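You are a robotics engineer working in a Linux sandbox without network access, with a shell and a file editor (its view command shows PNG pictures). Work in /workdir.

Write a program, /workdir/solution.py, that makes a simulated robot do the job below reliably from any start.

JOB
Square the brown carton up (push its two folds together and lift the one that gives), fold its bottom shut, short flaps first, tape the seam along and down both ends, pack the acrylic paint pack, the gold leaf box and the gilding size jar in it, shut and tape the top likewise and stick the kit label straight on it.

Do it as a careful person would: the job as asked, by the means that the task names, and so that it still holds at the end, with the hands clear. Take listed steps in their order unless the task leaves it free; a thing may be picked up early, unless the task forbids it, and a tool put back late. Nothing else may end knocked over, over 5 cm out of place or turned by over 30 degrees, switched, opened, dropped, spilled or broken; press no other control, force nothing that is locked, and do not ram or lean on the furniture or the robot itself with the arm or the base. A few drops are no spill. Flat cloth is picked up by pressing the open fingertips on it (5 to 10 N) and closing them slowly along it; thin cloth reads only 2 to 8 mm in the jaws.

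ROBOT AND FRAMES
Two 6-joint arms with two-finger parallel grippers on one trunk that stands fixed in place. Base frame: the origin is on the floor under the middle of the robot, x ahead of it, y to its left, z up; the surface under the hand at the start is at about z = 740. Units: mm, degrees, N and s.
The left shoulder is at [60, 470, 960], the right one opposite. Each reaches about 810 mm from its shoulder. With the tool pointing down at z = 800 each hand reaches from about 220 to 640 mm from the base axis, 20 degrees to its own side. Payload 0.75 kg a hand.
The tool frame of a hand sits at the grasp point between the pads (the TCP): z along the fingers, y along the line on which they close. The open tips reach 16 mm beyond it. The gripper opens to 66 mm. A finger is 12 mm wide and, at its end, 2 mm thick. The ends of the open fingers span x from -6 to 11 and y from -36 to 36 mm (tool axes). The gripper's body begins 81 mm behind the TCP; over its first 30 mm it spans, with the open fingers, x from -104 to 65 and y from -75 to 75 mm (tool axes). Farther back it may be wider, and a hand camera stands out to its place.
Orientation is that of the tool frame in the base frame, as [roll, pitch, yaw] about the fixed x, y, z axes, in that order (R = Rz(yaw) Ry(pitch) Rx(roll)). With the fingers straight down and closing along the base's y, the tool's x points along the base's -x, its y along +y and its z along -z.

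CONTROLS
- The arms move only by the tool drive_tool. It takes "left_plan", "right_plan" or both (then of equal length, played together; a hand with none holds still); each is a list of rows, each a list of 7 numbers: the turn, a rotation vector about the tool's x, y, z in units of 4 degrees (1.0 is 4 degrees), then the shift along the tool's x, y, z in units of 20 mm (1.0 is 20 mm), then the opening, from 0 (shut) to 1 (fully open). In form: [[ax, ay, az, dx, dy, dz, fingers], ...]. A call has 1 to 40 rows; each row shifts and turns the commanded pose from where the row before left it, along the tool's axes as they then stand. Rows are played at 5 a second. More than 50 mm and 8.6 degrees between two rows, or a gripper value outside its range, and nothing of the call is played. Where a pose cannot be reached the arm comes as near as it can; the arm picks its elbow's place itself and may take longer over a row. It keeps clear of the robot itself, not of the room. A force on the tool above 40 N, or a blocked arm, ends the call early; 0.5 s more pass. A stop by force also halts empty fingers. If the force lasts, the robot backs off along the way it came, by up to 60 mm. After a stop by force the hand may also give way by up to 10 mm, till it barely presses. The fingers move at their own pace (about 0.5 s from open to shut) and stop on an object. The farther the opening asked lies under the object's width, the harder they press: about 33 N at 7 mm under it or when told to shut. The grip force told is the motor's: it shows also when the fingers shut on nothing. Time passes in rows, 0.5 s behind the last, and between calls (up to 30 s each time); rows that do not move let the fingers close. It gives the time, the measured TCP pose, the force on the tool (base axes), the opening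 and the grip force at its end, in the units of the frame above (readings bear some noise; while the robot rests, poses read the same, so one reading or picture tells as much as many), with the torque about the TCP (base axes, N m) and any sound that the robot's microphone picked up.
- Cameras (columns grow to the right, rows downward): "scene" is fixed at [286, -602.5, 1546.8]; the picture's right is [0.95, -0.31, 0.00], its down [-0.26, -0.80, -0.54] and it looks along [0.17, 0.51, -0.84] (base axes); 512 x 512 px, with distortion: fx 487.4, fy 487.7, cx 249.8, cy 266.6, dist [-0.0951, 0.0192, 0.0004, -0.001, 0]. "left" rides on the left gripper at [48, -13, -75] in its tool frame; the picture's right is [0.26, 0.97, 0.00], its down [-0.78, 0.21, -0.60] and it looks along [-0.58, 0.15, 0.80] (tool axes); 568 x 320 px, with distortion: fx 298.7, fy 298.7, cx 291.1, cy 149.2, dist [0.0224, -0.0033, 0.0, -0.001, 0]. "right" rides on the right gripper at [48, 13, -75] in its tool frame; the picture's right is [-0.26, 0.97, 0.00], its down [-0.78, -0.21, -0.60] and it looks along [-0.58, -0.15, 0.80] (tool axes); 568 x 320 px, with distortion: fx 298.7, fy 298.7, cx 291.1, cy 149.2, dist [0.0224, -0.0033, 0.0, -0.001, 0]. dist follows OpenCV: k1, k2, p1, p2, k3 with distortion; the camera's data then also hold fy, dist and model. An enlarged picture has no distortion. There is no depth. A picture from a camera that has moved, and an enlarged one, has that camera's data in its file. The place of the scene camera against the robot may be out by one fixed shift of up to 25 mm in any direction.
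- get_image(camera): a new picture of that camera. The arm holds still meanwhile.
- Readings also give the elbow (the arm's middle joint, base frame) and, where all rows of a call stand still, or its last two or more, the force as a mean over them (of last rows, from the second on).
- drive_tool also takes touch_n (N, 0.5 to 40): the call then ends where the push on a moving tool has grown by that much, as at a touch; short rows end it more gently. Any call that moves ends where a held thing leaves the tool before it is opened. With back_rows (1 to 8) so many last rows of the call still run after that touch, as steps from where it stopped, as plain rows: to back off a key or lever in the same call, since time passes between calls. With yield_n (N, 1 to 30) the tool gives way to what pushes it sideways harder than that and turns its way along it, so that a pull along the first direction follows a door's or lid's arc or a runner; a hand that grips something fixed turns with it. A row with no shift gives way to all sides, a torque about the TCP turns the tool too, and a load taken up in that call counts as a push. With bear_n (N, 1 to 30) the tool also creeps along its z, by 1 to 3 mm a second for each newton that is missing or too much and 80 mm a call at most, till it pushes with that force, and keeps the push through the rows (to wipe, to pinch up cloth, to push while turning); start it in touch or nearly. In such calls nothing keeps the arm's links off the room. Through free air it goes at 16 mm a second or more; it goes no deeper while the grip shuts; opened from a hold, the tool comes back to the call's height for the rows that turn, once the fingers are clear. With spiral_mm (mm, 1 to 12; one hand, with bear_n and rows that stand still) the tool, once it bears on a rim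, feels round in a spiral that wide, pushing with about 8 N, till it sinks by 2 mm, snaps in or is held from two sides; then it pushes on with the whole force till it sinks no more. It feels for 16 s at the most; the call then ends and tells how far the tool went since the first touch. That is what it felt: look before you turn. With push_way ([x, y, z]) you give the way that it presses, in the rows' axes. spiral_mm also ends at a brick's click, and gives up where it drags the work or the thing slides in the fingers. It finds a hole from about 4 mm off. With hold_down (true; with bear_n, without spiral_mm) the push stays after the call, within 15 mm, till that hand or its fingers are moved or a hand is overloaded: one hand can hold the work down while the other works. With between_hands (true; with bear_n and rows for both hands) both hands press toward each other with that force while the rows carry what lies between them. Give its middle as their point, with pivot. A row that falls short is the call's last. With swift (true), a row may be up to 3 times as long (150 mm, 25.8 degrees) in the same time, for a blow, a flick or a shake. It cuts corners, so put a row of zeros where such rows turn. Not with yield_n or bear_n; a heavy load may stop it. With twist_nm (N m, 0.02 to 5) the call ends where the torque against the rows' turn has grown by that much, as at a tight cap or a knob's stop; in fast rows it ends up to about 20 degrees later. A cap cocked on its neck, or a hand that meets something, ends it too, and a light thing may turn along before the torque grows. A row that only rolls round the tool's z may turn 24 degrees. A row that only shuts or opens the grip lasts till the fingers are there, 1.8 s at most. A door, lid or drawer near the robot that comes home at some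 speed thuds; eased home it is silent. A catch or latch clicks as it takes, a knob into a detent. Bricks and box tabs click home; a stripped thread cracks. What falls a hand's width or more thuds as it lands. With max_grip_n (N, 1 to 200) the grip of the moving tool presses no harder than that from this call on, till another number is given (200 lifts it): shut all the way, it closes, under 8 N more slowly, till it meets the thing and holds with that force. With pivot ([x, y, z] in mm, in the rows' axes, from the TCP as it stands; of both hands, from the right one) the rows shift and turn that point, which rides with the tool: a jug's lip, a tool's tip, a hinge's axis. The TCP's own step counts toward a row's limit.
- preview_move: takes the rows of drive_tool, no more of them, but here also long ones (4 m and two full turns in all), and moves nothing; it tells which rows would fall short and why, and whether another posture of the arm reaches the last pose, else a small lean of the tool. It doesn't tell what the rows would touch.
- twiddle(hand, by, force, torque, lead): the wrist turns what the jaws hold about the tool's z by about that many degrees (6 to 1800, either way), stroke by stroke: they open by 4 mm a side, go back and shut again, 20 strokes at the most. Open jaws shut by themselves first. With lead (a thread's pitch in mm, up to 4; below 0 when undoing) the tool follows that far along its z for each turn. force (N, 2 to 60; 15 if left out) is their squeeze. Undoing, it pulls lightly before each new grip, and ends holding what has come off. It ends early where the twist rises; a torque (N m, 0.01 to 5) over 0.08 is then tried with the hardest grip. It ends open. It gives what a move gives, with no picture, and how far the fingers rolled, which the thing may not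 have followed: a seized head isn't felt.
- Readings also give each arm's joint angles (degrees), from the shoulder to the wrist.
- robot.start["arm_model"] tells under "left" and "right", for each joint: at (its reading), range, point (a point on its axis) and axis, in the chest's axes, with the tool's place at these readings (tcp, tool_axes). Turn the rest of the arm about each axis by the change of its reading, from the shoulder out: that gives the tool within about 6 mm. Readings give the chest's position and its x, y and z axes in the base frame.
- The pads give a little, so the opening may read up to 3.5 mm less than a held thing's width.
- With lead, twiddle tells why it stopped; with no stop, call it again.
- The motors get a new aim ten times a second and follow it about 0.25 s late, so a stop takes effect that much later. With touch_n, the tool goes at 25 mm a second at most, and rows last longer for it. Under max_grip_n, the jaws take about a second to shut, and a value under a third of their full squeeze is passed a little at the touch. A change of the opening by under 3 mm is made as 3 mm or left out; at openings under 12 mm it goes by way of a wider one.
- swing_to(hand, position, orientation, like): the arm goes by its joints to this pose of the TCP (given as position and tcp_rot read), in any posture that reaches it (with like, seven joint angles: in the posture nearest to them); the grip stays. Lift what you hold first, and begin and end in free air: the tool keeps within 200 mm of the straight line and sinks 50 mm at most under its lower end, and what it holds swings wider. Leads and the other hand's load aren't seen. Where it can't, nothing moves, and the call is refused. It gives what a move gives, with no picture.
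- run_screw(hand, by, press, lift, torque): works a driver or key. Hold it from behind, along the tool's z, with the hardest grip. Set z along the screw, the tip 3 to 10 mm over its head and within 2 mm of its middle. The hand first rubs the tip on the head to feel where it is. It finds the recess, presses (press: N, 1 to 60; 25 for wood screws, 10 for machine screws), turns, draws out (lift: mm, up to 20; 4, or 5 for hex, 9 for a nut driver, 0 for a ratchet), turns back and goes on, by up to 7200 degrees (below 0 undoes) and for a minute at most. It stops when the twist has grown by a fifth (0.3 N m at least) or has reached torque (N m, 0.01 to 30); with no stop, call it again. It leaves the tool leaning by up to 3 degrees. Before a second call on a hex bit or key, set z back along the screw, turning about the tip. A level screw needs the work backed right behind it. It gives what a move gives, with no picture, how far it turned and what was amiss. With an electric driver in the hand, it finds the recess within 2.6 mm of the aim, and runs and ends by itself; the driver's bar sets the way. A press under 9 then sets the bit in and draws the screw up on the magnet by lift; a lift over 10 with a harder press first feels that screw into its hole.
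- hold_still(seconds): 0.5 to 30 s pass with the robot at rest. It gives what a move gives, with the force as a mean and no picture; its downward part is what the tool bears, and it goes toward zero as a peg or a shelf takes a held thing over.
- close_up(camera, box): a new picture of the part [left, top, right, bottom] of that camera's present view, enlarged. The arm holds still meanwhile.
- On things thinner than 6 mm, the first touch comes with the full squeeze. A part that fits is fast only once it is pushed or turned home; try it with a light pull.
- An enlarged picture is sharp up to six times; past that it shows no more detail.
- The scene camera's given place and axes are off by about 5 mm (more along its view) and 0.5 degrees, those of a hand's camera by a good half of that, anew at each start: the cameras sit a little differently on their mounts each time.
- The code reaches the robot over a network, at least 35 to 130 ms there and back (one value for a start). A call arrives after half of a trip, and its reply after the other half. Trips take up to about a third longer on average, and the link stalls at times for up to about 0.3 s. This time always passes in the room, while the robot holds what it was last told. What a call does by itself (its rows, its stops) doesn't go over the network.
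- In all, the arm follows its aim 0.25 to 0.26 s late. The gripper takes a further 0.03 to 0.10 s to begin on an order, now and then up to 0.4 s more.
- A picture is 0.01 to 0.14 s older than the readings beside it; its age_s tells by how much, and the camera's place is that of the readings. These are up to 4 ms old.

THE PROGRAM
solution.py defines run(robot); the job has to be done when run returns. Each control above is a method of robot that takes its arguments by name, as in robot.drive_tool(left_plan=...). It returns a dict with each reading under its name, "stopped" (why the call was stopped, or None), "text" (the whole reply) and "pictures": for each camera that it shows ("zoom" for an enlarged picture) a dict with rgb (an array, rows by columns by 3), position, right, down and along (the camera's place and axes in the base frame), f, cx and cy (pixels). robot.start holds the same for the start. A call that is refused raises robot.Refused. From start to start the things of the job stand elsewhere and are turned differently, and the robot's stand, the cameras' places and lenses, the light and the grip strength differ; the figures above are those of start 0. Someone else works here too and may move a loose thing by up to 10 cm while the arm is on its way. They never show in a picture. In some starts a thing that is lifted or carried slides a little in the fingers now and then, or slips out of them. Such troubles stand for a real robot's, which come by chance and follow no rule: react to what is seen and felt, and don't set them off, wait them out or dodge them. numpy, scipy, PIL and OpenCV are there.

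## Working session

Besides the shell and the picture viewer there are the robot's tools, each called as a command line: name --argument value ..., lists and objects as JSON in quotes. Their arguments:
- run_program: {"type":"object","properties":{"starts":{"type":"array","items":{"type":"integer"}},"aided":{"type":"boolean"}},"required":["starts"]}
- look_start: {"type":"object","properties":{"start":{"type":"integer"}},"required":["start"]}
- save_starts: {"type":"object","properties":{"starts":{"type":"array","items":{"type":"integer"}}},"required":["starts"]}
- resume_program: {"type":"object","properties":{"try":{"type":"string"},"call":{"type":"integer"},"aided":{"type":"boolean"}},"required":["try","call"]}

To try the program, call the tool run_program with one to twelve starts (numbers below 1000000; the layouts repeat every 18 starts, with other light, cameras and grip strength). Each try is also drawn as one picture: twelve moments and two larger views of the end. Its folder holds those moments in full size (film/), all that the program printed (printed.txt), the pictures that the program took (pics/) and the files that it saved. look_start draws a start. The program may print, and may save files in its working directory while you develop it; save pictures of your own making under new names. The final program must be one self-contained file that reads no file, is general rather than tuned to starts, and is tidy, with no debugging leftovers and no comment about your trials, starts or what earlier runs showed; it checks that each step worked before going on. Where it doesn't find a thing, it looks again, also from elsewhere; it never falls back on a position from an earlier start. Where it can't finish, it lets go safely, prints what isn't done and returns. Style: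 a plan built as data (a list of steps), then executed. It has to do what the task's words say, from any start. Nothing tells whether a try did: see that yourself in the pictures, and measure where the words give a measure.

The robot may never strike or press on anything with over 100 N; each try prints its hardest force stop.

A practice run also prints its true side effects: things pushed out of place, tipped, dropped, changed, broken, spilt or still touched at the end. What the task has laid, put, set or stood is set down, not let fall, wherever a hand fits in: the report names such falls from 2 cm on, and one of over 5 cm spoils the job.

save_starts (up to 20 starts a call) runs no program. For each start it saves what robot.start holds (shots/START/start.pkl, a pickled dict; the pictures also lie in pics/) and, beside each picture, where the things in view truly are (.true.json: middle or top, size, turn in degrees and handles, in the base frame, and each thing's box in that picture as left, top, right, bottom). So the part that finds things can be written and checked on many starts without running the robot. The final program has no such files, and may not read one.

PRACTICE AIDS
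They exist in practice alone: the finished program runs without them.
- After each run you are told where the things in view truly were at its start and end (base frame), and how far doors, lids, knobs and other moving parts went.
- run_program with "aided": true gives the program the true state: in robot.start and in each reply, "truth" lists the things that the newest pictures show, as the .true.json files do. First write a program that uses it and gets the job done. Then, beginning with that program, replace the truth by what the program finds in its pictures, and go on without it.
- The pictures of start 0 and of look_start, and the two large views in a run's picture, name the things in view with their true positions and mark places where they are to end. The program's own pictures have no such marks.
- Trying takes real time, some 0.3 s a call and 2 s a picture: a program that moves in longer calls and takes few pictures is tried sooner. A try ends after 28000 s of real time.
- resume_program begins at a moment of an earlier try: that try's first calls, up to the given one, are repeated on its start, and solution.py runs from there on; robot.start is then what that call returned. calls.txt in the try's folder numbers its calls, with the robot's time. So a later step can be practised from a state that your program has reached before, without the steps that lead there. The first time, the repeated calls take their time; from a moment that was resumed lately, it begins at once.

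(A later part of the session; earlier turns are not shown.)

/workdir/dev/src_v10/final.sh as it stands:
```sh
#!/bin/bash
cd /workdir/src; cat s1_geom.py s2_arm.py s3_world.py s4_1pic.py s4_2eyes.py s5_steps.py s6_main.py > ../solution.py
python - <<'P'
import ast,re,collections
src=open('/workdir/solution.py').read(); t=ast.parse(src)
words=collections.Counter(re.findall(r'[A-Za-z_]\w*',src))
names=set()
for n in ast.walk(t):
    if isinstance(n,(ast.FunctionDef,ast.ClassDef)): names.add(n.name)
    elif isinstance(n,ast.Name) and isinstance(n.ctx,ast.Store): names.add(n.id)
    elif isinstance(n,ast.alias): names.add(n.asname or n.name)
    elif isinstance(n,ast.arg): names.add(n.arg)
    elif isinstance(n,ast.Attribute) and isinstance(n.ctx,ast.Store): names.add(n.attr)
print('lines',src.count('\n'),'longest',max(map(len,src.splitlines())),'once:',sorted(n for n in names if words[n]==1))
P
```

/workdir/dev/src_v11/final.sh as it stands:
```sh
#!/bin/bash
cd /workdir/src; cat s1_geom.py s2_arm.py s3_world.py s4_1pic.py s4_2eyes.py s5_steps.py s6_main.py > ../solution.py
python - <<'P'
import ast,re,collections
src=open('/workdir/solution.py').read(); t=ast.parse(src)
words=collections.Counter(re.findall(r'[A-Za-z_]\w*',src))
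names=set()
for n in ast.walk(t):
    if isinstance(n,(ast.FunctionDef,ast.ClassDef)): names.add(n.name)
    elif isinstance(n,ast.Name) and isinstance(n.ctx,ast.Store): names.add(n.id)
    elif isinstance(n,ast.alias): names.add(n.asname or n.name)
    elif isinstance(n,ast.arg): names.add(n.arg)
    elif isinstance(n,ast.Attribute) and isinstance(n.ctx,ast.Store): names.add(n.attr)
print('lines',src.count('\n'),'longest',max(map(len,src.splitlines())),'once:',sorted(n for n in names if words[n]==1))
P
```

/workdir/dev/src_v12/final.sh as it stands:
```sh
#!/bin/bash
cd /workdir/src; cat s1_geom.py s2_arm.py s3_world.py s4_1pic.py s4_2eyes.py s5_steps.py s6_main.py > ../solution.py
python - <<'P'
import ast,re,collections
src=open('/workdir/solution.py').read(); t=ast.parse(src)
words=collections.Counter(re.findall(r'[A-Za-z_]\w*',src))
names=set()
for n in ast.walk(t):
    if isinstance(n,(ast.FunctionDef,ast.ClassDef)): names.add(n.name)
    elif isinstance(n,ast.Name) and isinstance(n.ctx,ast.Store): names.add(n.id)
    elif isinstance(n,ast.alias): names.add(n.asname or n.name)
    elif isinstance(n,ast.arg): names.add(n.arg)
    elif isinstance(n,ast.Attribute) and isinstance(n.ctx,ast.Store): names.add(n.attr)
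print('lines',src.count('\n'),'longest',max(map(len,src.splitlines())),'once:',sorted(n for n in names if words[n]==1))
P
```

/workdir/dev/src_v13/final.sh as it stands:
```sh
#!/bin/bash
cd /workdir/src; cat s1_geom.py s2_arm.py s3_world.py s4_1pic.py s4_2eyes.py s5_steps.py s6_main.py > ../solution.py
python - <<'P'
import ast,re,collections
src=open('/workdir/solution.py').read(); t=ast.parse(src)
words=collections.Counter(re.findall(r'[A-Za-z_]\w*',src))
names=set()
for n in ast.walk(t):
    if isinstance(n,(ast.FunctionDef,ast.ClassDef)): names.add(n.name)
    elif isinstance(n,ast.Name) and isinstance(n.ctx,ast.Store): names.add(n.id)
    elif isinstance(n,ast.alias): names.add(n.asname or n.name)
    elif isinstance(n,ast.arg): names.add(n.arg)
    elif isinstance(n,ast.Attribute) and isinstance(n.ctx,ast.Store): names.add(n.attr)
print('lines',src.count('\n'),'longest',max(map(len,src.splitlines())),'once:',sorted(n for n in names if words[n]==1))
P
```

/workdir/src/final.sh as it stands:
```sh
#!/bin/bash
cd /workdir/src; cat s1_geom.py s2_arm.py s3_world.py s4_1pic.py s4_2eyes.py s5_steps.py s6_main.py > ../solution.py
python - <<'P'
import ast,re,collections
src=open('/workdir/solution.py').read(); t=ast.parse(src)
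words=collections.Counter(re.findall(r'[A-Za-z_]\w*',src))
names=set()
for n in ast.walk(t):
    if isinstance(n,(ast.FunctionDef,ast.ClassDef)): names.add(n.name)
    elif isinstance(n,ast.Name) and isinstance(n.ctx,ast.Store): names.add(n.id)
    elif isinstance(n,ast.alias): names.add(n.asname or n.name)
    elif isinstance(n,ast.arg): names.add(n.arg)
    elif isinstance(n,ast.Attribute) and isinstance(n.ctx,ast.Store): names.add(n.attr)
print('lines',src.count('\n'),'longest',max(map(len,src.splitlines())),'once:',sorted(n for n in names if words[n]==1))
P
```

```bash
cd /workdir; tail -n 12 /tmp/d1.txt; tail -n 12 /tmp/d2.txt; cat src/s6_main.py
```

```text
    stand it top acrylic [326. 235.] -> [500. 357.] 90 edges 225 445
    stand it top gilding [400. 357.] -> [400. 382.] 0 edges 225 445
0 ok 66s sim 611s arms -15 (tape the bottom/finishr) [(375, -130, -90)] ['lay the fla/square: 5 lim 5', 'ASIDE@lay the f', 'ASIDE@lay the f', 'ARMS tape the bot/finishr -15', 'stand it to/turn t: 5 l:table@move', 'ASIDE@stand it ', 'ASIDE@stand it ', 'ASIDE@stand it ']
   carton [335.  -20.  792.2]
    lay the flat gold le [324.  27.] -> [337. 282.] 90 edges 287 370
    lay the flat acrylic [460. -21.] -> [437. 282.] 90 edges 287 370
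14 ok 141s sim 557s arms -15 (tape the bottom/finishr) [(382, -130, -90)] ['lay the fla/square: 5 l:table@move lim 5', 'ASIDE@lay the f', 'ASIDE@lay the f', 'lay the fla/set th: 4 l:q2=63@in', 'ARMS tape the bot/finishr -15']
   carton [342.  -20.  792.2]
    lay the flat gold le [355. -13.] -> [345. 332.] 90 edges 295 420
    lay the flat gilding [448.   4.] -> [445. 332.] 0 edges 295 420
9 ok 69s sim 550s arms -15 (tape the bottom/finishr) [(390, -130, -90)] ['lay the fla/square: 5 l:table@take lim 5', 'ASIDE@lay the f', 'ASIDE@lay the f', 'lay the fla/square: 5 l:q2=62@take', 'ARMS tape the bot/finishr -15']
   carton [350.  -20.  792.2]
   carton [335.  -20.  792.2]
    lay the flat gold le [447.  45.] -> [345. 292.] 90 edges 295 380
    stand it top gilding [299. 116.] -> [445. 292.] 0 edges 295 380
    stand it top acrylic [579. 152.] -> [545. 292.] 90 edges 295 380
12 ok 135s sim 593s arms -15 (tape the bottom/finishr) [(390, -180, -90)] ['lay the fla/square: 5 lim 5', 'ASIDE@lay the f', 'ARMS tape the bot/finishr -15', 'stand it to/turn t: 5 lim 5', 'ASIDE@stand it ', 'ASIDE@stand it ', 'stand it to/set th: 1 l:box[581  40 777]ball37@in']
   carton [350.  -20.  792.2]
    lay the flat gold le [341.  61.] -> [327. 312.] 90 edges 277 400
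    lay the flat gilding [450.  48.] -> [427. 312.] 0 edges 277 400
    stand it top acrylic [411. 192.] -> [527. 312.] 90 edges 277 400
15 ok 117s sim 597s arms -15 (tape the bottom/finishr) [(392, -180, -90)] ['lay the fla/square: 5 lim 5', 'ASIDE@lay the f', 'ASIDE@lay the f', 'ARMS tape the bot/finishr -15', 'ASIDE@stand it ']
   carton [335.  -20.  792.2]
17 ok 333s sim 828s arms -15 (tape the top/finishr) [(375, -130, -90)] ['lay the fla/square: 1 l:box[-32   0 768]ball14@take lim 5', 'ASIDE@lay the f', 'lay the fla/square: 1 l:box[-32   0 768]ball14@take', 'ARMS tape the bot/finishr -15', 'ASIDE@stand it ', 'draw it ove/shut a: 5 lim 5', 'ARMS tape the top/finishr -15']
# ---------------------------------------------------------------------------- checks

def seen_carton(job, all_round=False):
    job.eyes.find(job.scene.carton, all_round)
    return job.scene.carton


def is_squared(carton):
    return abs(carton.shear - 90) < 13


def lies_ready(job):
    carton = seen_carton(job)
    return is_squared(carton) or erecting_move(job, carton).spare > 0


def is_open(job):
    return seen_carton(job).shear >= GAPING


def is_square(job):
    return is_squared(seen_carton(job))


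def is_set(job, standing, work):
    carton = seen_carton(job)
    return carton.stands == standing and work(job, carton).spare > 0


def stands_for_sealing(job):
    return is_set(job, True, sealing_move)


def is_turned(job):
    return is_set(job, False, standing_move) or job.scene.carton.stands_on_bottom


def is_top_up(job):
    return is_set(job, True, packing_move) and job.scene.carton.stands_on_bottom


def flaps_within(job, walls, least, most, all_round=False):
    angles = seen_carton(job, all_round).flaps[0, list(walls)]
    return least < angles.min() and angles.max() < most


def is_shut(job):
    """Whether all flaps are down; a hand that holds them has to bear on both sides of the seam."""
    if not flaps_within(job, range(4), 70, 100):
        return False
    _, across, up = place(invert(top_of(job.scene.carton)), origin(job.left.pose))
    return job.left.is_free or (abs(across) < 19 and 0 < up < 20)


def is_taped(job):
    seen_carton(job)
    return not job.holds_flaps and tape_shows(job) and is_shut(job)


def gun_is_back(job):
    return job.held is None and job.scene.gun.name not in job.homes


def is_packed(job, index):
    seen_carton(job)
    item = job.scene.items[index]
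    return item.slot is not None and item_shows(job, item)


def is_labelled(job):
    seen_carton(job)
    skew = label_skew(job)
    return skew is not None and abs(skew) < 10


def hands_are_clear(job):
    return all(gaps(arm.body(), job.scene.boxes()) > 20 for arm in job.rig.arms)


# ---------------------------------------------------------------------------- the plan

class Step(NamedTuple):
    name: str
    do: Callable
    check: Callable
    anchor: bool = False    # after a setback, the work goes on from the last anchor


def sealing(end):
    return [Step(f"fold the short {end} flaps", fold_short_flaps,
                 partial(flaps_within, walls=(LEFT, RIGHT), least=55, most=100, all_round=True)),
            Step(f"fold the long {end} flaps", fold_long_flaps, is_shut),
            Step(f"tape the {end}", tape_seam, is_taped),
            Step("have the tape gun back in its place", return_gun, gun_is_back, anchor=True)]


def spreading(kind, walls):
    return Step(f"spread the {kind} flaps", partial(spread_flaps, walls=walls),
                partial(flaps_within, walls=walls, least=-90, most=-12))


PLAN = [
    Step("find the things", lambda job: job.eyes.survey(), lambda job: not job.scene.unseen, anchor=True),
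    Step("lay the flat carton ready", lay_carton_ready, lies_ready, anchor=True),
    Step("push its folds together and lift the one that gives", open_carton, is_open),
    Step("square the carton up", square_carton, is_square),
    Step("stand it bottom up", partial(set_carton, standing=True, places=sealing_places, work=sealing_move),
         stands_for_sealing, anchor=True),
    *sealing("bottom"),
    Step("lay it on its side", partial(set_carton, standing=False, places=turning_places, work=standing_move),
         is_turned, anchor=True),
    Step("stand it top up", partial(set_carton, standing=True, places=packing_places, work=packing_move),
         is_top_up),
    spreading("long", (NEAR, FAR)),
    spreading("short", (LEFT, RIGHT)),
    *(Step(f"pack the {item.name}", partial(pack_item, index=index), partial(is_packed, index=index))
      for index, item in enumerate(Scene().items)),
    Step("draw it over for taping", tow_to_sealing, stands_for_sealing, anchor=True),
    *sealing("top"),
    Step("make room for the label", make_room_for_label, partial(is_set, standing=True, work=label_move),
         anchor=True),
    Step("stick the label on", stick_label, is_labelled),
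    Step("take the hands clear", clear_hands, hands_are_clear, anchor=True),
]
MOST_RETRIES = 5


def work_through(job, plan):
    """Carry out the steps, going back after setbacks; returns those that are not done."""
    index, begun, retries = 0, 0, [0] * len(plan)
    while index < len(plan):
        step, job.retries = plan[index], retries[index]
        try:
            if index >= begun or not step.check(job):
                begun = max(begun, index + 1)
                step.do(job)
                require(step.check(job), "it has not worked")
            index += 1
        except (Trouble, ValueError) as trouble:
            print(f"Setback at '{step.name}': {trouble}")
            with suppress(Trouble, ValueError):
                job.let_go()
            retries[index] += 1
            if retries[index] > MOST_RETRIES or job.held:
                break
            while index and not plan[index].anchor:
                index -= 1
    return plan[index:]


def run(robot):
    job = Job(robot)
    for step in work_through(job, PLAN):
        print("Not done:", step.name)
```

```bash
cd /workdir; cat /tmp/st.sh; grep -n "does not get round" -B14 -A6 runs/113_start1020/printed.txt | cut -c1-220 | head -60; ls runs/113_start1020 | head -30
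```

```text
#!/bin/bash
# st.sh RUN step-regex : compact log of the steps whose header matches
awk -v p="^== ($2) " '/^==/{on=($0 ~ p)} on' /workdir/runs/$1/log.txt | grep -v "heard: rip$\|confirm True\|${X:-zzzz}" | awk '/^             true/{ if (last ~ /find|confirm|update/ && T) print; last=""; next } {last=$0; print}' T=$T | sed 's/  */ /g; s/\. / /g; s/\.\]/]/g; s/\[ /[/g; s/ \]/]/g; s/, real [0-9]*//' | cut -c1-${W:-150}
1:Setback at 'stand it top up': the hand does not get round the acrylic paint pack
calls.txt
ck01.pkl
ck02.pkl
ck03.pkl
ck04.pkl
ck05.pkl
ck06.pkl
ck07.pkl
ck08.pkl
ck09.pkl
ck10.pkl
ck11.pkl
ck12.pkl
ck13.pkl
ck14.pkl
ck15.pkl
ck16.pkl
ck17.pkl
ck18.pkl
ck19.pkl
ck20.pkl
ck21.pkl
ck22.pkl
ck23.pkl
ck24.pkl
ck99.pkl
film
film.png
log.txt
look_0065_confirm.jpg
```

```bash
cd /workdir; grep -n "does not get round" -B16 -A16 runs/113_start1020/log.txt | cut -c1-200 | grep -v "^[0-9]*-             true"; grep -n "does not get round" -B8 -A3 runs/112_start1017/log.txt | cut -c1-200| grep -v "^[0-9]*-             true"
```

```text
113-     327 confirm True [57/61 d1.2 n1 p3] up [ 373.4 -141.1  866.5] az 125.3 tilt 0 sh 88 fl [90. 90. 90. 90.] [-1.  2.  1. -1.]
115-     335 confirm True [53/58 d1.2 n1 p3] up [ 373.3 -141.   866.5] az 125.3 tilt 0 sh 88 fl [90. 90. 90. 90.] [-1.  2.  1. -1.]
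117-   339 take     l [286 -66 897] e[-3.8 -1.5  2.2] r1.1 F[-9 13  3] w47.3 | r [ 418 -242  896] e[0.1 4.2 1.6] r0.2 F[10 -9 -4] w49.1
118-   340 move     l [406   9 850] e[-1.7 -1.7  7.7] r1.0 F[-6 15  8] w47.5 | r [ 403 -209  841] e[-4.8  2.3 -1.3] r0.7 F[ -7 -14   6] w48.6
119-     344 find None [136/148 d0.9 n1 p3] ly [378.9 -99.3 818.5] x [ -0.6 100.   -0. ] z [100.    0.6   0. ] sh 88 fl [90.  2.]
121-== 10 stand it top up (call 354, t 755, real 1264)
122-     355 confirm True [28/37 d1.1 n1 p3] gilding size jar [298.3 118.7] 0 err [-1.8 -0.6] 0.0
123-     363 confirm True [45/52 d1.1 n1 p3] gilding size jar [299.8 117.6] 0 err [-0.3 -1.7] 0.0
124-   369 lift     l [299 118 848] e[-0.4 -1.2  0.5] r0.3 F[ 1  1 -6] w47.0
125-   372 down     l [439 363 767] e[-1.4  0.6 -0.8] r0.4 F[-3  1  5] w47.0
126-     374 find None [43/46 d1.3 n1 p2] gilding size jar [438.4 362.9] -0 err [-3.3 -0.2] 0.0
127-     377 confirm True [37/38 d1.5 n1 p3] acrylic paint pack [577.6 156.5] 15 err [-2.3 -0.4] 0.1
128-     385 confirm True [38/38 d1.8 n1 p3] acrylic paint pack [577.2 156. ] 16 err [-2.8 -0.9] 0.2
129:!! Setback at 'stand it top up': the hand does not get round the acrylic paint pack
130-       true ly [ 377.6 -102.5  818.5] x [  -0.6 -100.    -0.1] z [100.   -0.6  -0.1] sh 88 fl [90.  0.]
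131-   391 away     r [ 429 -250 1044] e[-2.6  2.6 -1.6] r0.3 F[ 0  1 -5] w63.7
132-   392 away     l [595 161 804] e[-0.9 -1.4 -0.4] r0.4 F[ 2 -2 -4] w66.1
133-     392 find None [138/147 d0.9 n1 p2] ly [379.1 -99.1 818.5] x [ -0.4 100.   -0. ] z [100.    0.4   0. ] sh 88 fl [90.  2.]
135-     394 find None [139/148 d0.9 n1 p2] ly [379.1 -99.2 818.5] x [ -0.4 100.   -0. ] z [100.    0.4   0. ] sh 88 fl [90.  2.]
137-== 10 stand it top up (call 396, t 824, real 1383)
138-     396 find None [75/75 d1.2 n1 p2] acrylic paint pack [578.9 156.6] 15 err [-1.  -0.2] -0.4
139-     404 confirm True [39/39 d1.5 n1 p2] acrylic paint pack [576.3 157.2] 15 err [-3.7  0.3] 0.1
140-     407 confirm True [37/37 d1.8 n1 p2] acrylic paint pack [577.  156.3] 15 err [-2.9 -0.5] 0.1
141-   412 lift     l [598 166 829] e[ 0.2  4.6 -4.5] r0.6 F[ 1  0 -6] w52.9
142-   416 down     l [584 362 757] e[0.1 0.2 1.5] r0.4 F[1 0 4] w52.9
143-     418 find None [54/54 d1.2 n1 p2] acrylic paint pack [563.7 363.7] 1 err [-2.1  0.9] 0.4
144-     423 find None [96/103 d0.9 n1 p1] ly [379.3 -98.7 818.5] x [ -0.4 100.   -0. ] z [100.    0.4   0. ] sh 88 fl [90.  2.]
14-      77 find None [100/127 d1.2 n6 p3] gold leaf box [354.3 -17.9] -68 err [0.  0.3] -0.2
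15-      86 confirm True [55/67 d1.2 n1 p2] gold leaf box [353.3 -17.9] -68 err [-1.   0.3] -0.2
16-      93 confirm True [61/73 d1.3 n1 p2] gold leaf box [353.7 -18.2] -68 err [-0.6 -0. ] -0.2
17-    98 lift     l [351  -9 841] e[ 1.1 -1.9  2.5] r0.4 F[ 0  0 -4] w49.0
18-   102 down     l [324 353 759] e[ 0.4  0.6 -0. ] r0.7 F[2 0 6] w49.0
19-     104 find None [38/45 d1.1 n6 p2] gold leaf box [335.6 357.2] -0 err [-0.3  6.2] 0.1
20-     110 confirm True [44/45 d1.5 n1 p2] gilding size jar [448.2  -0.4] 0 err [0.8 1.7] 0.0
21-     117 confirm True [59/67 d1.1 n1 p2] gilding size jar [447.   -0.8] 0 err [-0.4  1.3] 0.0
22:!! Setback at 'lay the flat carton ready': the hand does not get round the gilding size jar
23-       true ly [ 474.  -281.7  746.4] x [ -7.7 -99.7   0.1] z [-99.7   7.7  -0.1] sh 2 fl [0. 0.]
24-   122 away     r [ 246 -788 1176] e[ 2.6 -0.1  4.2] r0.9 F[-3  6 -6] w66.1
25-   123 away     l [448  -2 820] e[1.  0.3 3.4] r0.2 F[ 1 -1 -5] w65.0
```

```bash
cd /workdir; sed -n 383,392p runs/113_start1020/calls.txt | cut -c1-420; echo; sed -n 116,123p runs/112_start1017/calls.txt | cut -c1-420; sed -n 1,182p src/dev_log.py | grep -n "def \|name" | head -50
```

```text
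383 816.5 s drive_tool
384 817.2 s drive_tool
385 818.0 s drive_tool
386 818.1 s close_up
387 818.2 s get_image
388 818.4 s get_image
389 820.1 s drive_tool
390 820.2 s get_image
391 822.2 s drive_tool
392 824.2 s drive_tool

116 317.6 s drive_tool
117 318.4 s drive_tool
118 318.4 s close_up
119 318.6 s get_image
120 320.2 s drive_tool
121 320.3 s get_image
122 322.2 s drive_tool
123 324.2 s drive_tool
7:def log(*a): LOGF.write(' '.join(map(str,a))+'\n'); LOGF.flush()
9:def call(self,control,**k):
14:        if r.get('pictures'): TRUTH[t['name']]=FRESH[t['name']]=t
21:def status(a):
23:    return f"{a.name[0]} {origin(a.pose).round().astype(int)} e{origin(a.pose)-origin(a.target)} r{np.linalg.norm(turn_of(e)):.1f} F{np.round(LAST.get(a.name+'_force',[0])).astype(int)} w{a.width:.1f}"+(f' q{a.joints.round().astype(int)} dq{(a.joints-a.row[:6]).round().astype(int)}' if CFG.get('q') else '')
25:def play(self,*legs,**o):
26:    if legs[0].name in CFG.get('split',[]) and len(legs[0].stretches)>CFG.get('chunk',1):
33:        if legs[0].name not in CFG.get('mute',['near','leave','in','shut','open','above','up']): log(f"  {NCALL[0]:4d} {legs[0].name:8s}",' | '.join(status(l.arm) for l in legs))
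34:    if legs[0].name in CFG.get('snap',[]) : snap(self,legs[0].name)
36:def snap(rig,tag):
43:        log('       true',*([[t['centre'],t.get('yaw'),t.get('tilt')] for t in r['truth'] if t['name'] in CFG['watch']] if 'watch' in CFG else [show(c) if c else None]))
46:                if a.load.weight and t['name'] in CFG.get('watch',[]) and 'carton' not in t['name']: log('       in hand',place(invert(a.pose),place(GAUGE[0],t['centre'])))
50:def swing(self,arm,j):
51:    if np.abs(arm.joints[:3]-j[:3]).max()>.1 and abs(abs(j[4])-BENT)>.01: log('      swing',arm.name,arm.joints,j)
53:    if not r: log('      REFUSED',NCALL[0],arm.name,arm.joints.round(),j.round(),origin(arm.pose).round(),origin(arm.hand(j)).round(),ROUTE[0])
56:def take_route(s,arm,*a):
58:    if not r: log('      STUCK',NCALL[0],arm.name,arm.joints.round(),arm.row[:6].round(),ROUTE[0])
62:def find_route(a,g,f): r=_fr(a,g,f); ROUTE[0]=' '.join(str(x.round().astype(int)) for x in r); return r
64:def enc(v):
65:    if isinstance(v,(Carton,Thing)): return ('@',type(v).__name__,{k:enc(x) for k,x in v.__dict__.items()})
69:def dec(v):
73:def cameras(E): return [E.fixed,*E.hands.values()]
74:def state(job):
75:    arms={a.name:{k:(v.__dict__ if k=='load' else v) for k,v in a.__dict__.items()} for a in job.rig.arms}
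77:def save_state(job,name): pickle.dump(state(job),open(name,'wb'))
78:def load_state(job,name):
79:    S=pickle.load(open(name,'rb')); NCALL[0]=S['n']; TRUTH.update(S['truth']); GAUGE[0]=S['gauge']
81:        for k,v in S['arms'][a.name].items(): setattr(a,k,Load(**v) if k=='load' else v)
82:        if 'trimmed_at' not in S['arms'][a.name]: a.trimmed_at=a.row[:6].copy()
87:def versus(thing):
93:    n={'tape gun':'red tape gun','label feeder':'kit label'}.get(thing.name,thing.name); c=origin(thing.boxes()[0].pose if n=='kit label' else thing.pose); s=f'{thing.name} {c[:2]} {heading(thing.pose):.0f}'
99:def _pinit(s,camera,shot,body):
101:    if CFG.get('rec'): pickle.dump(dict(cam=camera.name,shot=shot,body=body,read=s.read),open(f'p{NCALL[0]:04d}.pkl','wb'))
104:def refine(s,thing,pictures,*a,**k):
107:def spy(name):
108:    old=getattr(Eyes,name)
109:    def new(s,thing,*a,**k):
115:                log(f'    {n:4d} {name} {r} [{f.matched}/{f.shown} d{f.doubt:.1f} n{len(FITS)} p{len(b[1])}]',versus(thing))
116:                cv2.imwrite(f'look_{n:04d}_{name}.jpg',strip([draw(p,b[0].thing.boxes(),b[2]) for p in b[1][-4:]]))
117:    setattr(Eyes,name,new)
121:def ji(s,r): _ji(s,r); JOB.append(s)
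123:def seam_frame(): return invert(top_of(JOB[0].scene.carton)@shift(z=CARD/2))
124:def true_roller(truth):
126:        if 'tape gun' in t['name']:
131:def in_hand(s,thing,arm,grip):
138:def told(name):
139:    old=globals()[name]
140:    def new(job,*a): n=NCALL[0]; r=old(job,*a); log(f'    {n:4d} {name} {r} ({NCALL[0]-n} calls)'); cv2.imwrite(f'look_{n:04d}_{name}.jpg',SHOTS[-1]['rgb'][...,::-1]); return r
141:    globals()[name]=new
144:def survey(s):
```

```bash
cd /workdir; ls runs/113_start1020/pics | awk -F_ '$1>=395 && $1<=425' | tr '\n' ' '; echo; ls runs/113_start1020/p03[89]*.pkl runs/113_start1020/p04[01]*.pkl | tr '\n' ' '; cat /tmp/ld.py | head -30
```

```text
395_zoom.json 395_zoom.png 398_zoom.json 398_zoom.png 399_left.json 399_left.png 400_right.json 400_right.png 406_zoom.json 406_zoom.png 407_left.json 407_left.png 408_right.json 408_right.png 417_zoom.json 417_zoom.png 418_left.json 418_left.png 421_zoom.json 421_zoom.png 422_left.json 422_left.png 423_right.json 423_right.png 
runs/113_start1020/p0380.pkl runs/113_start1020/p0386.pkl runs/113_start1020/p0387.pkl runs/113_start1020/p0388.pkl runs/113_start1020/p0393.pkl runs/113_start1020/p0394.pkl runs/113_start1020/p0395.pkl runs/113_start1020/p0396.pkl runs/113_start1020/p0397.pkl runs/113_start1020/p0398.pkl runs/113_start1020/p0399.pkl runs/113_start1020/p0401.pkl runs/113_start1020/p0403.pkl runs/113_start1020/p0405.pkl runs/113_start1020/p0406.pkl runs/113_start1020/p0408.pkl runs/113_start1020/p0409.pkl runs/113_start1020/p0419.pkl import sys; ARGS=sys.argv[1:]; sys.argv=sys.argv[:1]
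exec(open('/workdir/src/dry.py').read())
np.set_printoptions(precision=1,suppress=True,linewidth=170)
def dec(v):
    if isinstance(v,tuple) and v and isinstance(v[0],str) and v[0]=='@': return globals()[v[1]](**{k:dec(x) for k,x in v[2].items() if v[1]=='Box' or k in globals()[v[1]].__dataclass_fields__})
    if isinstance(v,list): return [dec(x) for x in v]
    return v
def load(run,ck):
    d=f'/workdir/runs/{run}'; f=Fake(0); f.start=pickle.load(open(d+'/start.pkl','rb')); job=Job(f); S=pickle.load(open(f'{d}/ck{ck:02d}.pkl','rb'))
    for a in job.rig.arms:
        for k,v in S['arms'][a.name].items(): setattr(a,k,Load(**v) if k=='load' else v)
        a.read=a.read+a.offsets; a.offsets=a.offsets*0
    for k,v in S['scene'].items(): setattr(job.scene,k,dec(v))
    return job
```

```bash
cd /workdir; sed -n 1,135p src/s3_world.py; sed -n 975,1075p src/s5_steps.py
```

```text
# ---------------------------------------------------------------------------- the things

TABLE = 740.0
LENGTH, WIDTH, CARD, FLAP = 210.0, 150.0, 3.5, 76.0
LONG_HINGE, SHORT_HINGE = 50.5, 47.0            # from the carton's middle
LONG_FLAP, SHORT_FLAP = 204.0, 142.0
FAR, LEFT, NEAR, RIGHT = range(4)               # the walls of a carton that stands
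FLAT, AJAR = 2.0, 7.0                           # angles between the walls of the carton
SPRUNG = 45.0                                   # to which a folded long flap springs back

ROBOT_BOXES = [box_between((-260, -640, 700), (195, 640, 835))] + [
    box_between((-20, y - 80, 835), (140, y + 80, 990)) for y in (-470, 470)]
# Till the table has been looked over: anything low in front, anything tall at the back.
UNSEEN = [box_between((200, -800, 0), (900, 600, 860)), box_between((620, -800, 0), (900, 600, 1100))]

# The label sticks out of the feeder toward its -x.
LABEL_LENGTH, LABEL_WIDTH, LABEL_EDGE, FEEDER_HEIGHT = 114.0, 76.0, -83.0, 75.0
LABEL = Box(shift(), vec(LABEL_LENGTH / 2, LABEL_WIDTH / 2, .2), "white")
FEEDER = [LABEL.moved(shift(LABEL_EDGE + LABEL_LENGTH / 2, 0, FEEDER_HEIGHT)),
          box_between((-59, -60, 0), (59, 60, FEEDER_HEIGHT - .5))]

LEAFLET = [box_between((0, -210, 0), (2, 210, 297), "white").moved(rot_y(27.5)),
           box_between((10, -210, 0), (193, 210, 5))]

# The tape gun's frame: x from the handle to the roller, z along the roll's axle.
GUN_HEIGHT, GUN_WEIGHT = 29.0, 4.0
ROLL, ROLLER, BLADE = vec(36.5, 10, 0), vec(141, -50, 1), vec(129.5, -23.5, 1)
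ROLLER_RADIUS = 12.5
GUN = [drum(ROLL, 36, 52, "red"), drum(ROLL, 52, 49, "orange"),
       box_between((-151, -27.5, -16), (-25, -8, 16), "red"), box_between((80, -63, -29), (154, -15, 29))]
GUN_BALLS = np.array(
    [(*(ROLL + 28 * vec(cos(a), sin(a), 0)), 31) for a in range(0, 360, 45)]
    + [(x, -18, 0, 20) for x in range(-138, -20, 28)]
    + [(x, y, z, 14) for x, y in ((141, -50), (122, -32), (100, -35)) for z in (-15, 15)], float)


@dataclass
class Thing:
    """A rigid thing. It has no pose till it is found, nor while it is held or packed."""
    name: str
    shape: list
    grain: float = 9.0          # steps in which to search for it
    turns: float = 180.0        # how far from its usual heading it can look different
    height: float = 0.0         # of its frame over the table
    pose: np.ndarray = None
    close_fit = False           # whether the jaws only just go round it

    @property
    def spread(self):
        return vec(15, 15, 10 if self.turns else 0)

    def boxes(self):
        return [] if self.pose is None else [box.moved(self.pose) for box in self.shape]

    def at(self, pose):
        return replace(self, pose=pose)

    def varied(self, values):
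        return self.at(shift(*values[:2]) @ self.pose @ rot_z(values[2]))

    def rivals(self):
        """Other shapes that the thing may have where it is."""
        return []

    def postures(self):
        """The ways in which it may rest on the table."""
        return [self if self.pose is not None else self.at(shift(z=TABLE + self.height))]


@dataclass
class Item(Thing):
    """A thing to pack; its frame is at the middle of its foot, x along its length."""
    across: float = 0.0         # how far from the carton's seam it goes, toward the near wall
    slot: np.ndarray = None     # its pose in the carton, once it is packed
    close_fit = True

    @classmethod
    def sized(cls, name, size, colour, across, is_round=False):
        box = Box(shift(z=size[2] / 2), vec(*size) / 2, colour, is_round)
        return cls(name, [box], turns=0 if is_round else 90, across=across)

    @property
    def size(self):
        return 2 * self.shape[0].half

    @property
    def slots(self):
        """Its poses in the left and the right half of the carton."""
        return [shift(along, self.across, CARD / 2 - SHORT_HINGE) @ rot_z(90) for along in (41, -41)]

    def postures(self):
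        """Once it has been seen, one with flat sides may also have tipped over a long edge."""
        box = self.shape[0]
        if self.pose is None or box.is_round:
            return super().postures()
        half = box.half[[0, 2, 1]]
        return [self, replace(self, shape=[Box(shift(z=half[2]), half, box.colour)])]

    def settle_in(self, carton, pose):
        """Count the item as packed, in the slot that is nearest to that pose."""
        spot = origin(invert(carton.pose) @ pose)
        self.pose, self.slot = None, min(self.slots, key=lambda slot: np.linalg.norm(origin(slot) - spot))

    def box(self, pose=None):
        return self.shape[0].moved(self.pose if pose is None else pose)


@dataclass
class Carton:
    """The pose is at the carton's middle, x along the long walls and z along the folds.

    flaps[0] are the flaps at the +z end and flaps[1] the others, each angle counted inward from
    its wall's plane. Of a carton that stands, z points up and x to the left; of one that lies,
    y points up.
    """
    pose: np.ndarray
    shear: float = 90.0
    flaps: np.ndarray = field(default_factory=lambda: np.zeros((2, 4)))
    name, grain, turns, close_fit = "carton", 14.0, 45.0, False

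    @classmethod
    def lying(cls, base, shear):
        """On a long wall whose middle is at `base` on the table, +z toward the base's -x."""
        across = vec(cos(shear), sin(shear), 0) * WIDTH / 2
        return cls(base @ shift(z=CARD) @ rot_z(-90) @ rot_x(90) @ shift(*across), shear)

    @property
    def base(self):
        return self.pose @ invert(Carton.lying(np.eye(4), self.shear).pose)

    @property
    def stands(self):
        return abs(self.pose[2, 2]) > .7

    @property
SNUG = 6.0      # how much nearer to other things than a hand an item may come


def item_grasps(arm, item, turns=(0,), tilts=(0, 14, -14, 26, -26)):
    """Ways to hold the item with the jaws across its width."""
    points = item.box(np.eye(4)).dots(28)
    room_along = (item.size[0] - item.size[1]) / 3
    for tilt, turn, along in itertools.product(tilts, turns, sorted({0, room_along, -room_along}, key=abs)):
        grip = shift(along, 0, item.size[2] - ITEM_BITE) @ aim(turn, 90 - tilt)
        held = place(invert(grip), points)
        yield Grasp(arm, grip, item.size[1] - 1, 1.0, ITEM_GRIP, Load(as_balls(held, -SNUG), 1.0, held.mean(0)))


def item_pick(item, grasp, room):
    """The best way to the item. A round one may be taken from any side; any one may be taken a
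    little askew, as it rocks into line with the jaws."""
    turns, held = (0, 180) if item.turns else range(0, 360, 30), shift(*origin(grasp.pose))
    poses = (item.pose @ rot_z(turn) @ held @ rot_x(lean) @ invert(held) for lean in (0, 8, -8) for turn in turns)
    return pick_track(grasp, poses, room)


def move_item(job, item, plan, what):
    """Pick the item up and set it down, as the two tracks of the plan have it; returns its pose."""
    move = job.reach(item, plan, what, hands=1)
    job.pick_up(item, move.grasp, move.tracks[0])
    return job.set_down(move.tracks[1])


def free_poses(scene, item, moves):
    """Poses on the left of the table in which the item is easy to take and out of the moves' way;
    first those with table all round it, against which it shows best."""
    obstacles = scene.room(item).boxes
    ys = sorted(np.arange(scene.left_edge - 38, 100, -25), key=lambda y: abs(scene.left_edge - 80 - y))
    for y, x, turn in itertools.product(ys, np.arange(scene.near_edge + 50, 590, 25), (0, 180, 90, 270)):
        pose = shift(x, y, TABLE) @ rot_z(turn)
        foot = as_balls(item.box(pose).dots(20))
        if (foot[:, 0].min() > scene.near_edge + 18 and foot[:, 1].max() < scene.left_edge - 10
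                and gaps(foot, obstacles) > 30 and not any(move.touches(item.at(pose)) for move in moves)):
            yield pose


def aside_move(job, item, moves):
    def option(grasp):
        move = Move((item_pick(item, grasp, job.scene.room(item)),), grasp=grasp)
        if move.spare <= 0:
            return move
        put = best_of(put_track(grasp, pose, job.scene.room(item)) for pose in free_poses(job.scene, item, moves))
        return move._replace(tracks=move.tracks + (put,)) if put else move._replace(limit=0)

    return best_of(map(option, item_grasps(job.left, item, tilts=(0, 14, -14, 26, -26, 40, -40))), patience=3)


def set_aside(job, items, moves):
    """Move one of the items to a free spot."""
    item = best_of(items, lambda each: aside_move(job, each, moves).spare)
    pose = move_item(job, item, lambda: aside_move(job, item, moves), f"set the {item.name} aside")
    item.pose = shift(*pose[:2, 3], TABLE) @ rot_z(heading(pose))
    job.eyes.find(item)


def slot_puts(job, carton, item, slots):
    """Grasps, and tracks that set the item down in one of the slots, leaning away from the end wall."""
    packed = job.scene.packed_boxes(carton)
    above_floor = [panel for i, panel in enumerate(carton.boxes()) if i % 3 < 2]
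    room = Room(job.scene.boxes(carton, item) + above_floor + packed)
    slots = [slot for slot in slots if gaps(as_balls(item.box(carton.pose @ slot).dots(20)), packed) > 0]
    for lean, grasp, slot in itertools.product((9, 14), item_grasps(job.left, item, (0, 180)), slots):
        edge = math.copysign(item.size[1] / 2, slot[0, 3])
        leaning = slot @ shift(y=edge) @ rot_x(-math.copysign(lean, edge)) @ shift(y=-edge)
        yield grasp, put_track(grasp, carton.pose @ leaning, room, clear=140)


def stowing_move(job, carton, item):
    """The best way to take the item and set it into the carton."""
    room = Room(job.scene.boxes(carton, item) + carton.boxes())

    def option(grasp, put):
        return Move((item_pick(item, grasp, room), put) if put.spare > 0 else (put,), grasp=grasp)

    return best_of(itertools.starmap(option, slot_puts(job, carton, item, item.slots)))


def packing_move(job, carton):
    """All that it takes to spread the flaps and reach every slot, to rate the place."""
    moves = [spread_move(job, carton, walls) for walls in ((NEAR, FAR), (LEFT, RIGHT))]
    spread = carton.with_flaps(range(4), SPREAD_REST)
    move = Move(sum((m.tracks for m in moves), ()), (carton.with_flaps(range(4), SPREAD),),
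                min(m.limit for m in moves), cramps=lambda item: stowing_move(job, spread, item).spare < 1)
    for item in job.scene.loose_items():
        if move.spare > 0:
            put = best_of((track for _, track in slot_puts(job, spread, item, item.slots[-1:])), patience=0)
            move = move._replace(limit=min(move.limit, AMPLE if put.spare > 2 else put.spare - 1))
    return move


def pack_item(job, index):
    item, carton = job.scene.items[index], job.scene.carton
    if item.pose is None:
        job.eyes.discover([item])
        item.slot = None
    job.eyes.rest(job.right, origin(carton.pose))
```

```bash
cd /workdir; grep -n "ITEM_BITE" src/*.py | head -3; grep -n "Item.sized" -A2 src/*.py; sed -n 1075,1190p src/s5_steps.py
```

```text
src/s5_steps.py:974:ITEM_GRIP, ITEM_BITE = 10.0, 14.0       # squeeze, and how far the fingertips reach down the sides
src/s5_steps.py:983:        grip = shift(along, 0, item.size[2] - ITEM_BITE) @ aim(turn, 90 - tilt)
src/s3_world.py:248:        self.items = [Item.sized("acrylic paint pack", (110, 52, 28), "green", 0),
src/s3_world.py:249:                      Item.sized("gold leaf box", (85, 50, 32), "glossy", 28),
src/s3_world.py:250:                      Item.sized("gilding size jar", (48, 48, 41), "pale", -45, is_round=True)]
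src/s3_world.py-251-        self.gun = Thing("tape gun", GUN, turns=80, height=GUN_HEIGHT)
src/s3_world.py-252-        self.feeder = Thing("label feeder", FEEDER, turns=60)
    job.eyes.rest(job.right, origin(carton.pose))
    if stowing_move(job, carton, item).spare <= 0:
        set_aside(job, [item], [])
    item.settle_in(carton, move_item(job, item, lambda: stowing_move(job, carton, item), f"pack the {item.name}"))


def item_shows(job, item):
    """Whether the item's top, and not the carton's floor, shows in its slot."""
    top = job.scene.carton.pose @ item.slot @ shift(z=item.size[2])
    shares = np.linspace(-.25, .25, 13)
    points = place(top, [(x, y, 0) for x in shares * item.size[0] for y in shares * item.size[1]])
    return any((picture.shares("card", points[None]) < .5).mean() > .08
               for picture in job.eyes.inspect(job.left, origin(top), Z))


# ---------------------------------------------------------------------------- the label

LABEL_BITE, LABEL_ACROSS = 14.0, 31.0


def peeling_legs(feeder, pinch):
    def key(ahead, up, grip=0, dip=22, **how):
        return Key(feeder @ shift(LABEL_EDGE + LABEL_BITE + ahead, 0, FEEDER_HEIGHT + up)
                   @ rot_y(dip) @ pinch, grip, **how)

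    return {"near": [key(-60, 60, .45), key(-35, 8, .45)], "in": [key(0, 3, .45, pace=8)],
            "shut": [key(0, 5), key(0, 5, rows=5)],
            "peel": [key(6, 16, dip=34, pace=4), key(18, 40, dip=45, pace=4),
                     key(36, 78, dip=45, pace=4), key(36, 130, dip=45, pace=8)]}


def laying_legs(spot, pinch):
    """The label's far end touches first; the hand then comes down in an arc about that end."""
    free = LABEL_LENGTH - LABEL_BITE - 2

    def key(angle, grip=0, out=0, up=0, **how):
        tip = shift(LABEL_LENGTH / 2 - free * cos(angle) - out, 0, free * sin(angle) + up)
        return Key(spot @ tip @ rot_y(28) @ pinch, grip, **how)

    return {"near": [key(41, up=50), key(41, up=18)],
            "lay": [key(41, pace=3)] + [key(angle, rows=2) for angle in range(35, 4, -5)],
            "leave": [key(5, .2, up=6, rows=4), key(5, .2, 22, 6, pace=3), key(5, .2, 60, 40)]}


def dabbing_legs(spot, dip):
    def dab(along):
        def key(up, press=0, **how):
            return Key(spot @ shift(along, 0, up) @ aim(180, dip), .6, -press * Z, **how)

        return [key(25), key(5, pace=8), key(5, 12, rows=4), key(5, rows=2), key(25), key(60)]

    first = dab(42)
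    return {"near": [first[5], first[0]], "press": first[1:3],
            "dab": first[3:5] + [key for along in (14, -14, -42) for key in dab(along)[:5]]
            + dab(-42)[5:]}


def label_spot(carton):
    return top_of(carton) @ shift(0, LABEL_ACROSS, CARD / 2) @ rot_z(180)


def label_move(job, carton):
    scene, spot = job.scene, label_spot(carton)
    room, by_feeder = work_room(scene), Room(scene.boxes(carton, scene.feeder) + carton.boxes())
    sheet = np.array([(x, y, 0) for x in (0, 50, 100) for y in (-38, 38)], float)
    dab = best_track(job.right, (dabbing_legs(spot, dip) for dip in (58, 50, 68)), room)

    def option(pinch):
        return Move((Track(job.left, peeling_legs(scene.feeder.pose, pinch), by_feeder),
                     Track(job.left, laying_legs(spot, pinch), room,
                           load=Load(as_balls(place(invert(pinch), sheet), 10))), dab), (carton,))

    return best_of(option(aim(skew, 0, roll)) for skew in (0, -15, 15, -30, -38, -45, -52, -60) for roll in (90, -90))


def make_room_for_label(job):
    scene = job.scene
    job.eyes.find(scene.feeder)
    if label_move(job, scene.carton).spare < 4:
        places = itertools.product((-170, -200, -130, -230), (0, -30, 30), (126, 115))
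        relocate(job, lift_move, [scene.carton.moved_to(max(370, scene.near_edge + 100) + x, y, toward)
                                  for y, x, toward in places], label_move, "get at the label")


def label_skew(job):
    """By how many degrees the label on the carton is turned; None if there is none."""
    label = Thing("kit label", [LABEL], pose=label_spot(job.scene.carton))
    for picture in job.eyes.inspect(job.left, origin(label.pose), Z):
        result = fit([picture], lambda values: label.varied(values).boxes(), label.spread,
                     (30, 20, 12, 7, 4, 3), BACKDROP)
        if result.sure:
            return result.values[2]


def stick_label(job):
    require(not job.retries or label_skew(job) is None, "the label is on, but askew")
    peel, lay, dab = job.reach(
        job.scene.feeder, lambda: label_move(job, job.scene.carton), "stick the label on", hands=1).tracks
    job.play("in", peel)
    job.play("shut", peel, max_grip_n=HARDEST)
    job.play("peel", peel)
    job.left.load = lay.load
    job.approach(lay)
    job.play("lay", lay)
    job.left.load = Load()
    job.approach(dab)
    job.play("press", dab)
    job.play("leave", lay)
    job.play("dab", dab)


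def clear_hands(job):
    for arm in job.rig.arms:
        job.eyes.rest(arm, origin(job.scene.carton.pose))
```

```bash
cd /workdir; src/final.sh; cp solution.py dev/final_v3.py; rm -rf dev/src_v14; cp -r src dev/src_v14; python -c "import ast;ast.parse(open('solution.py').read())"
```

```text
lines 2967 longest 118 once: ['__getitem__']
```

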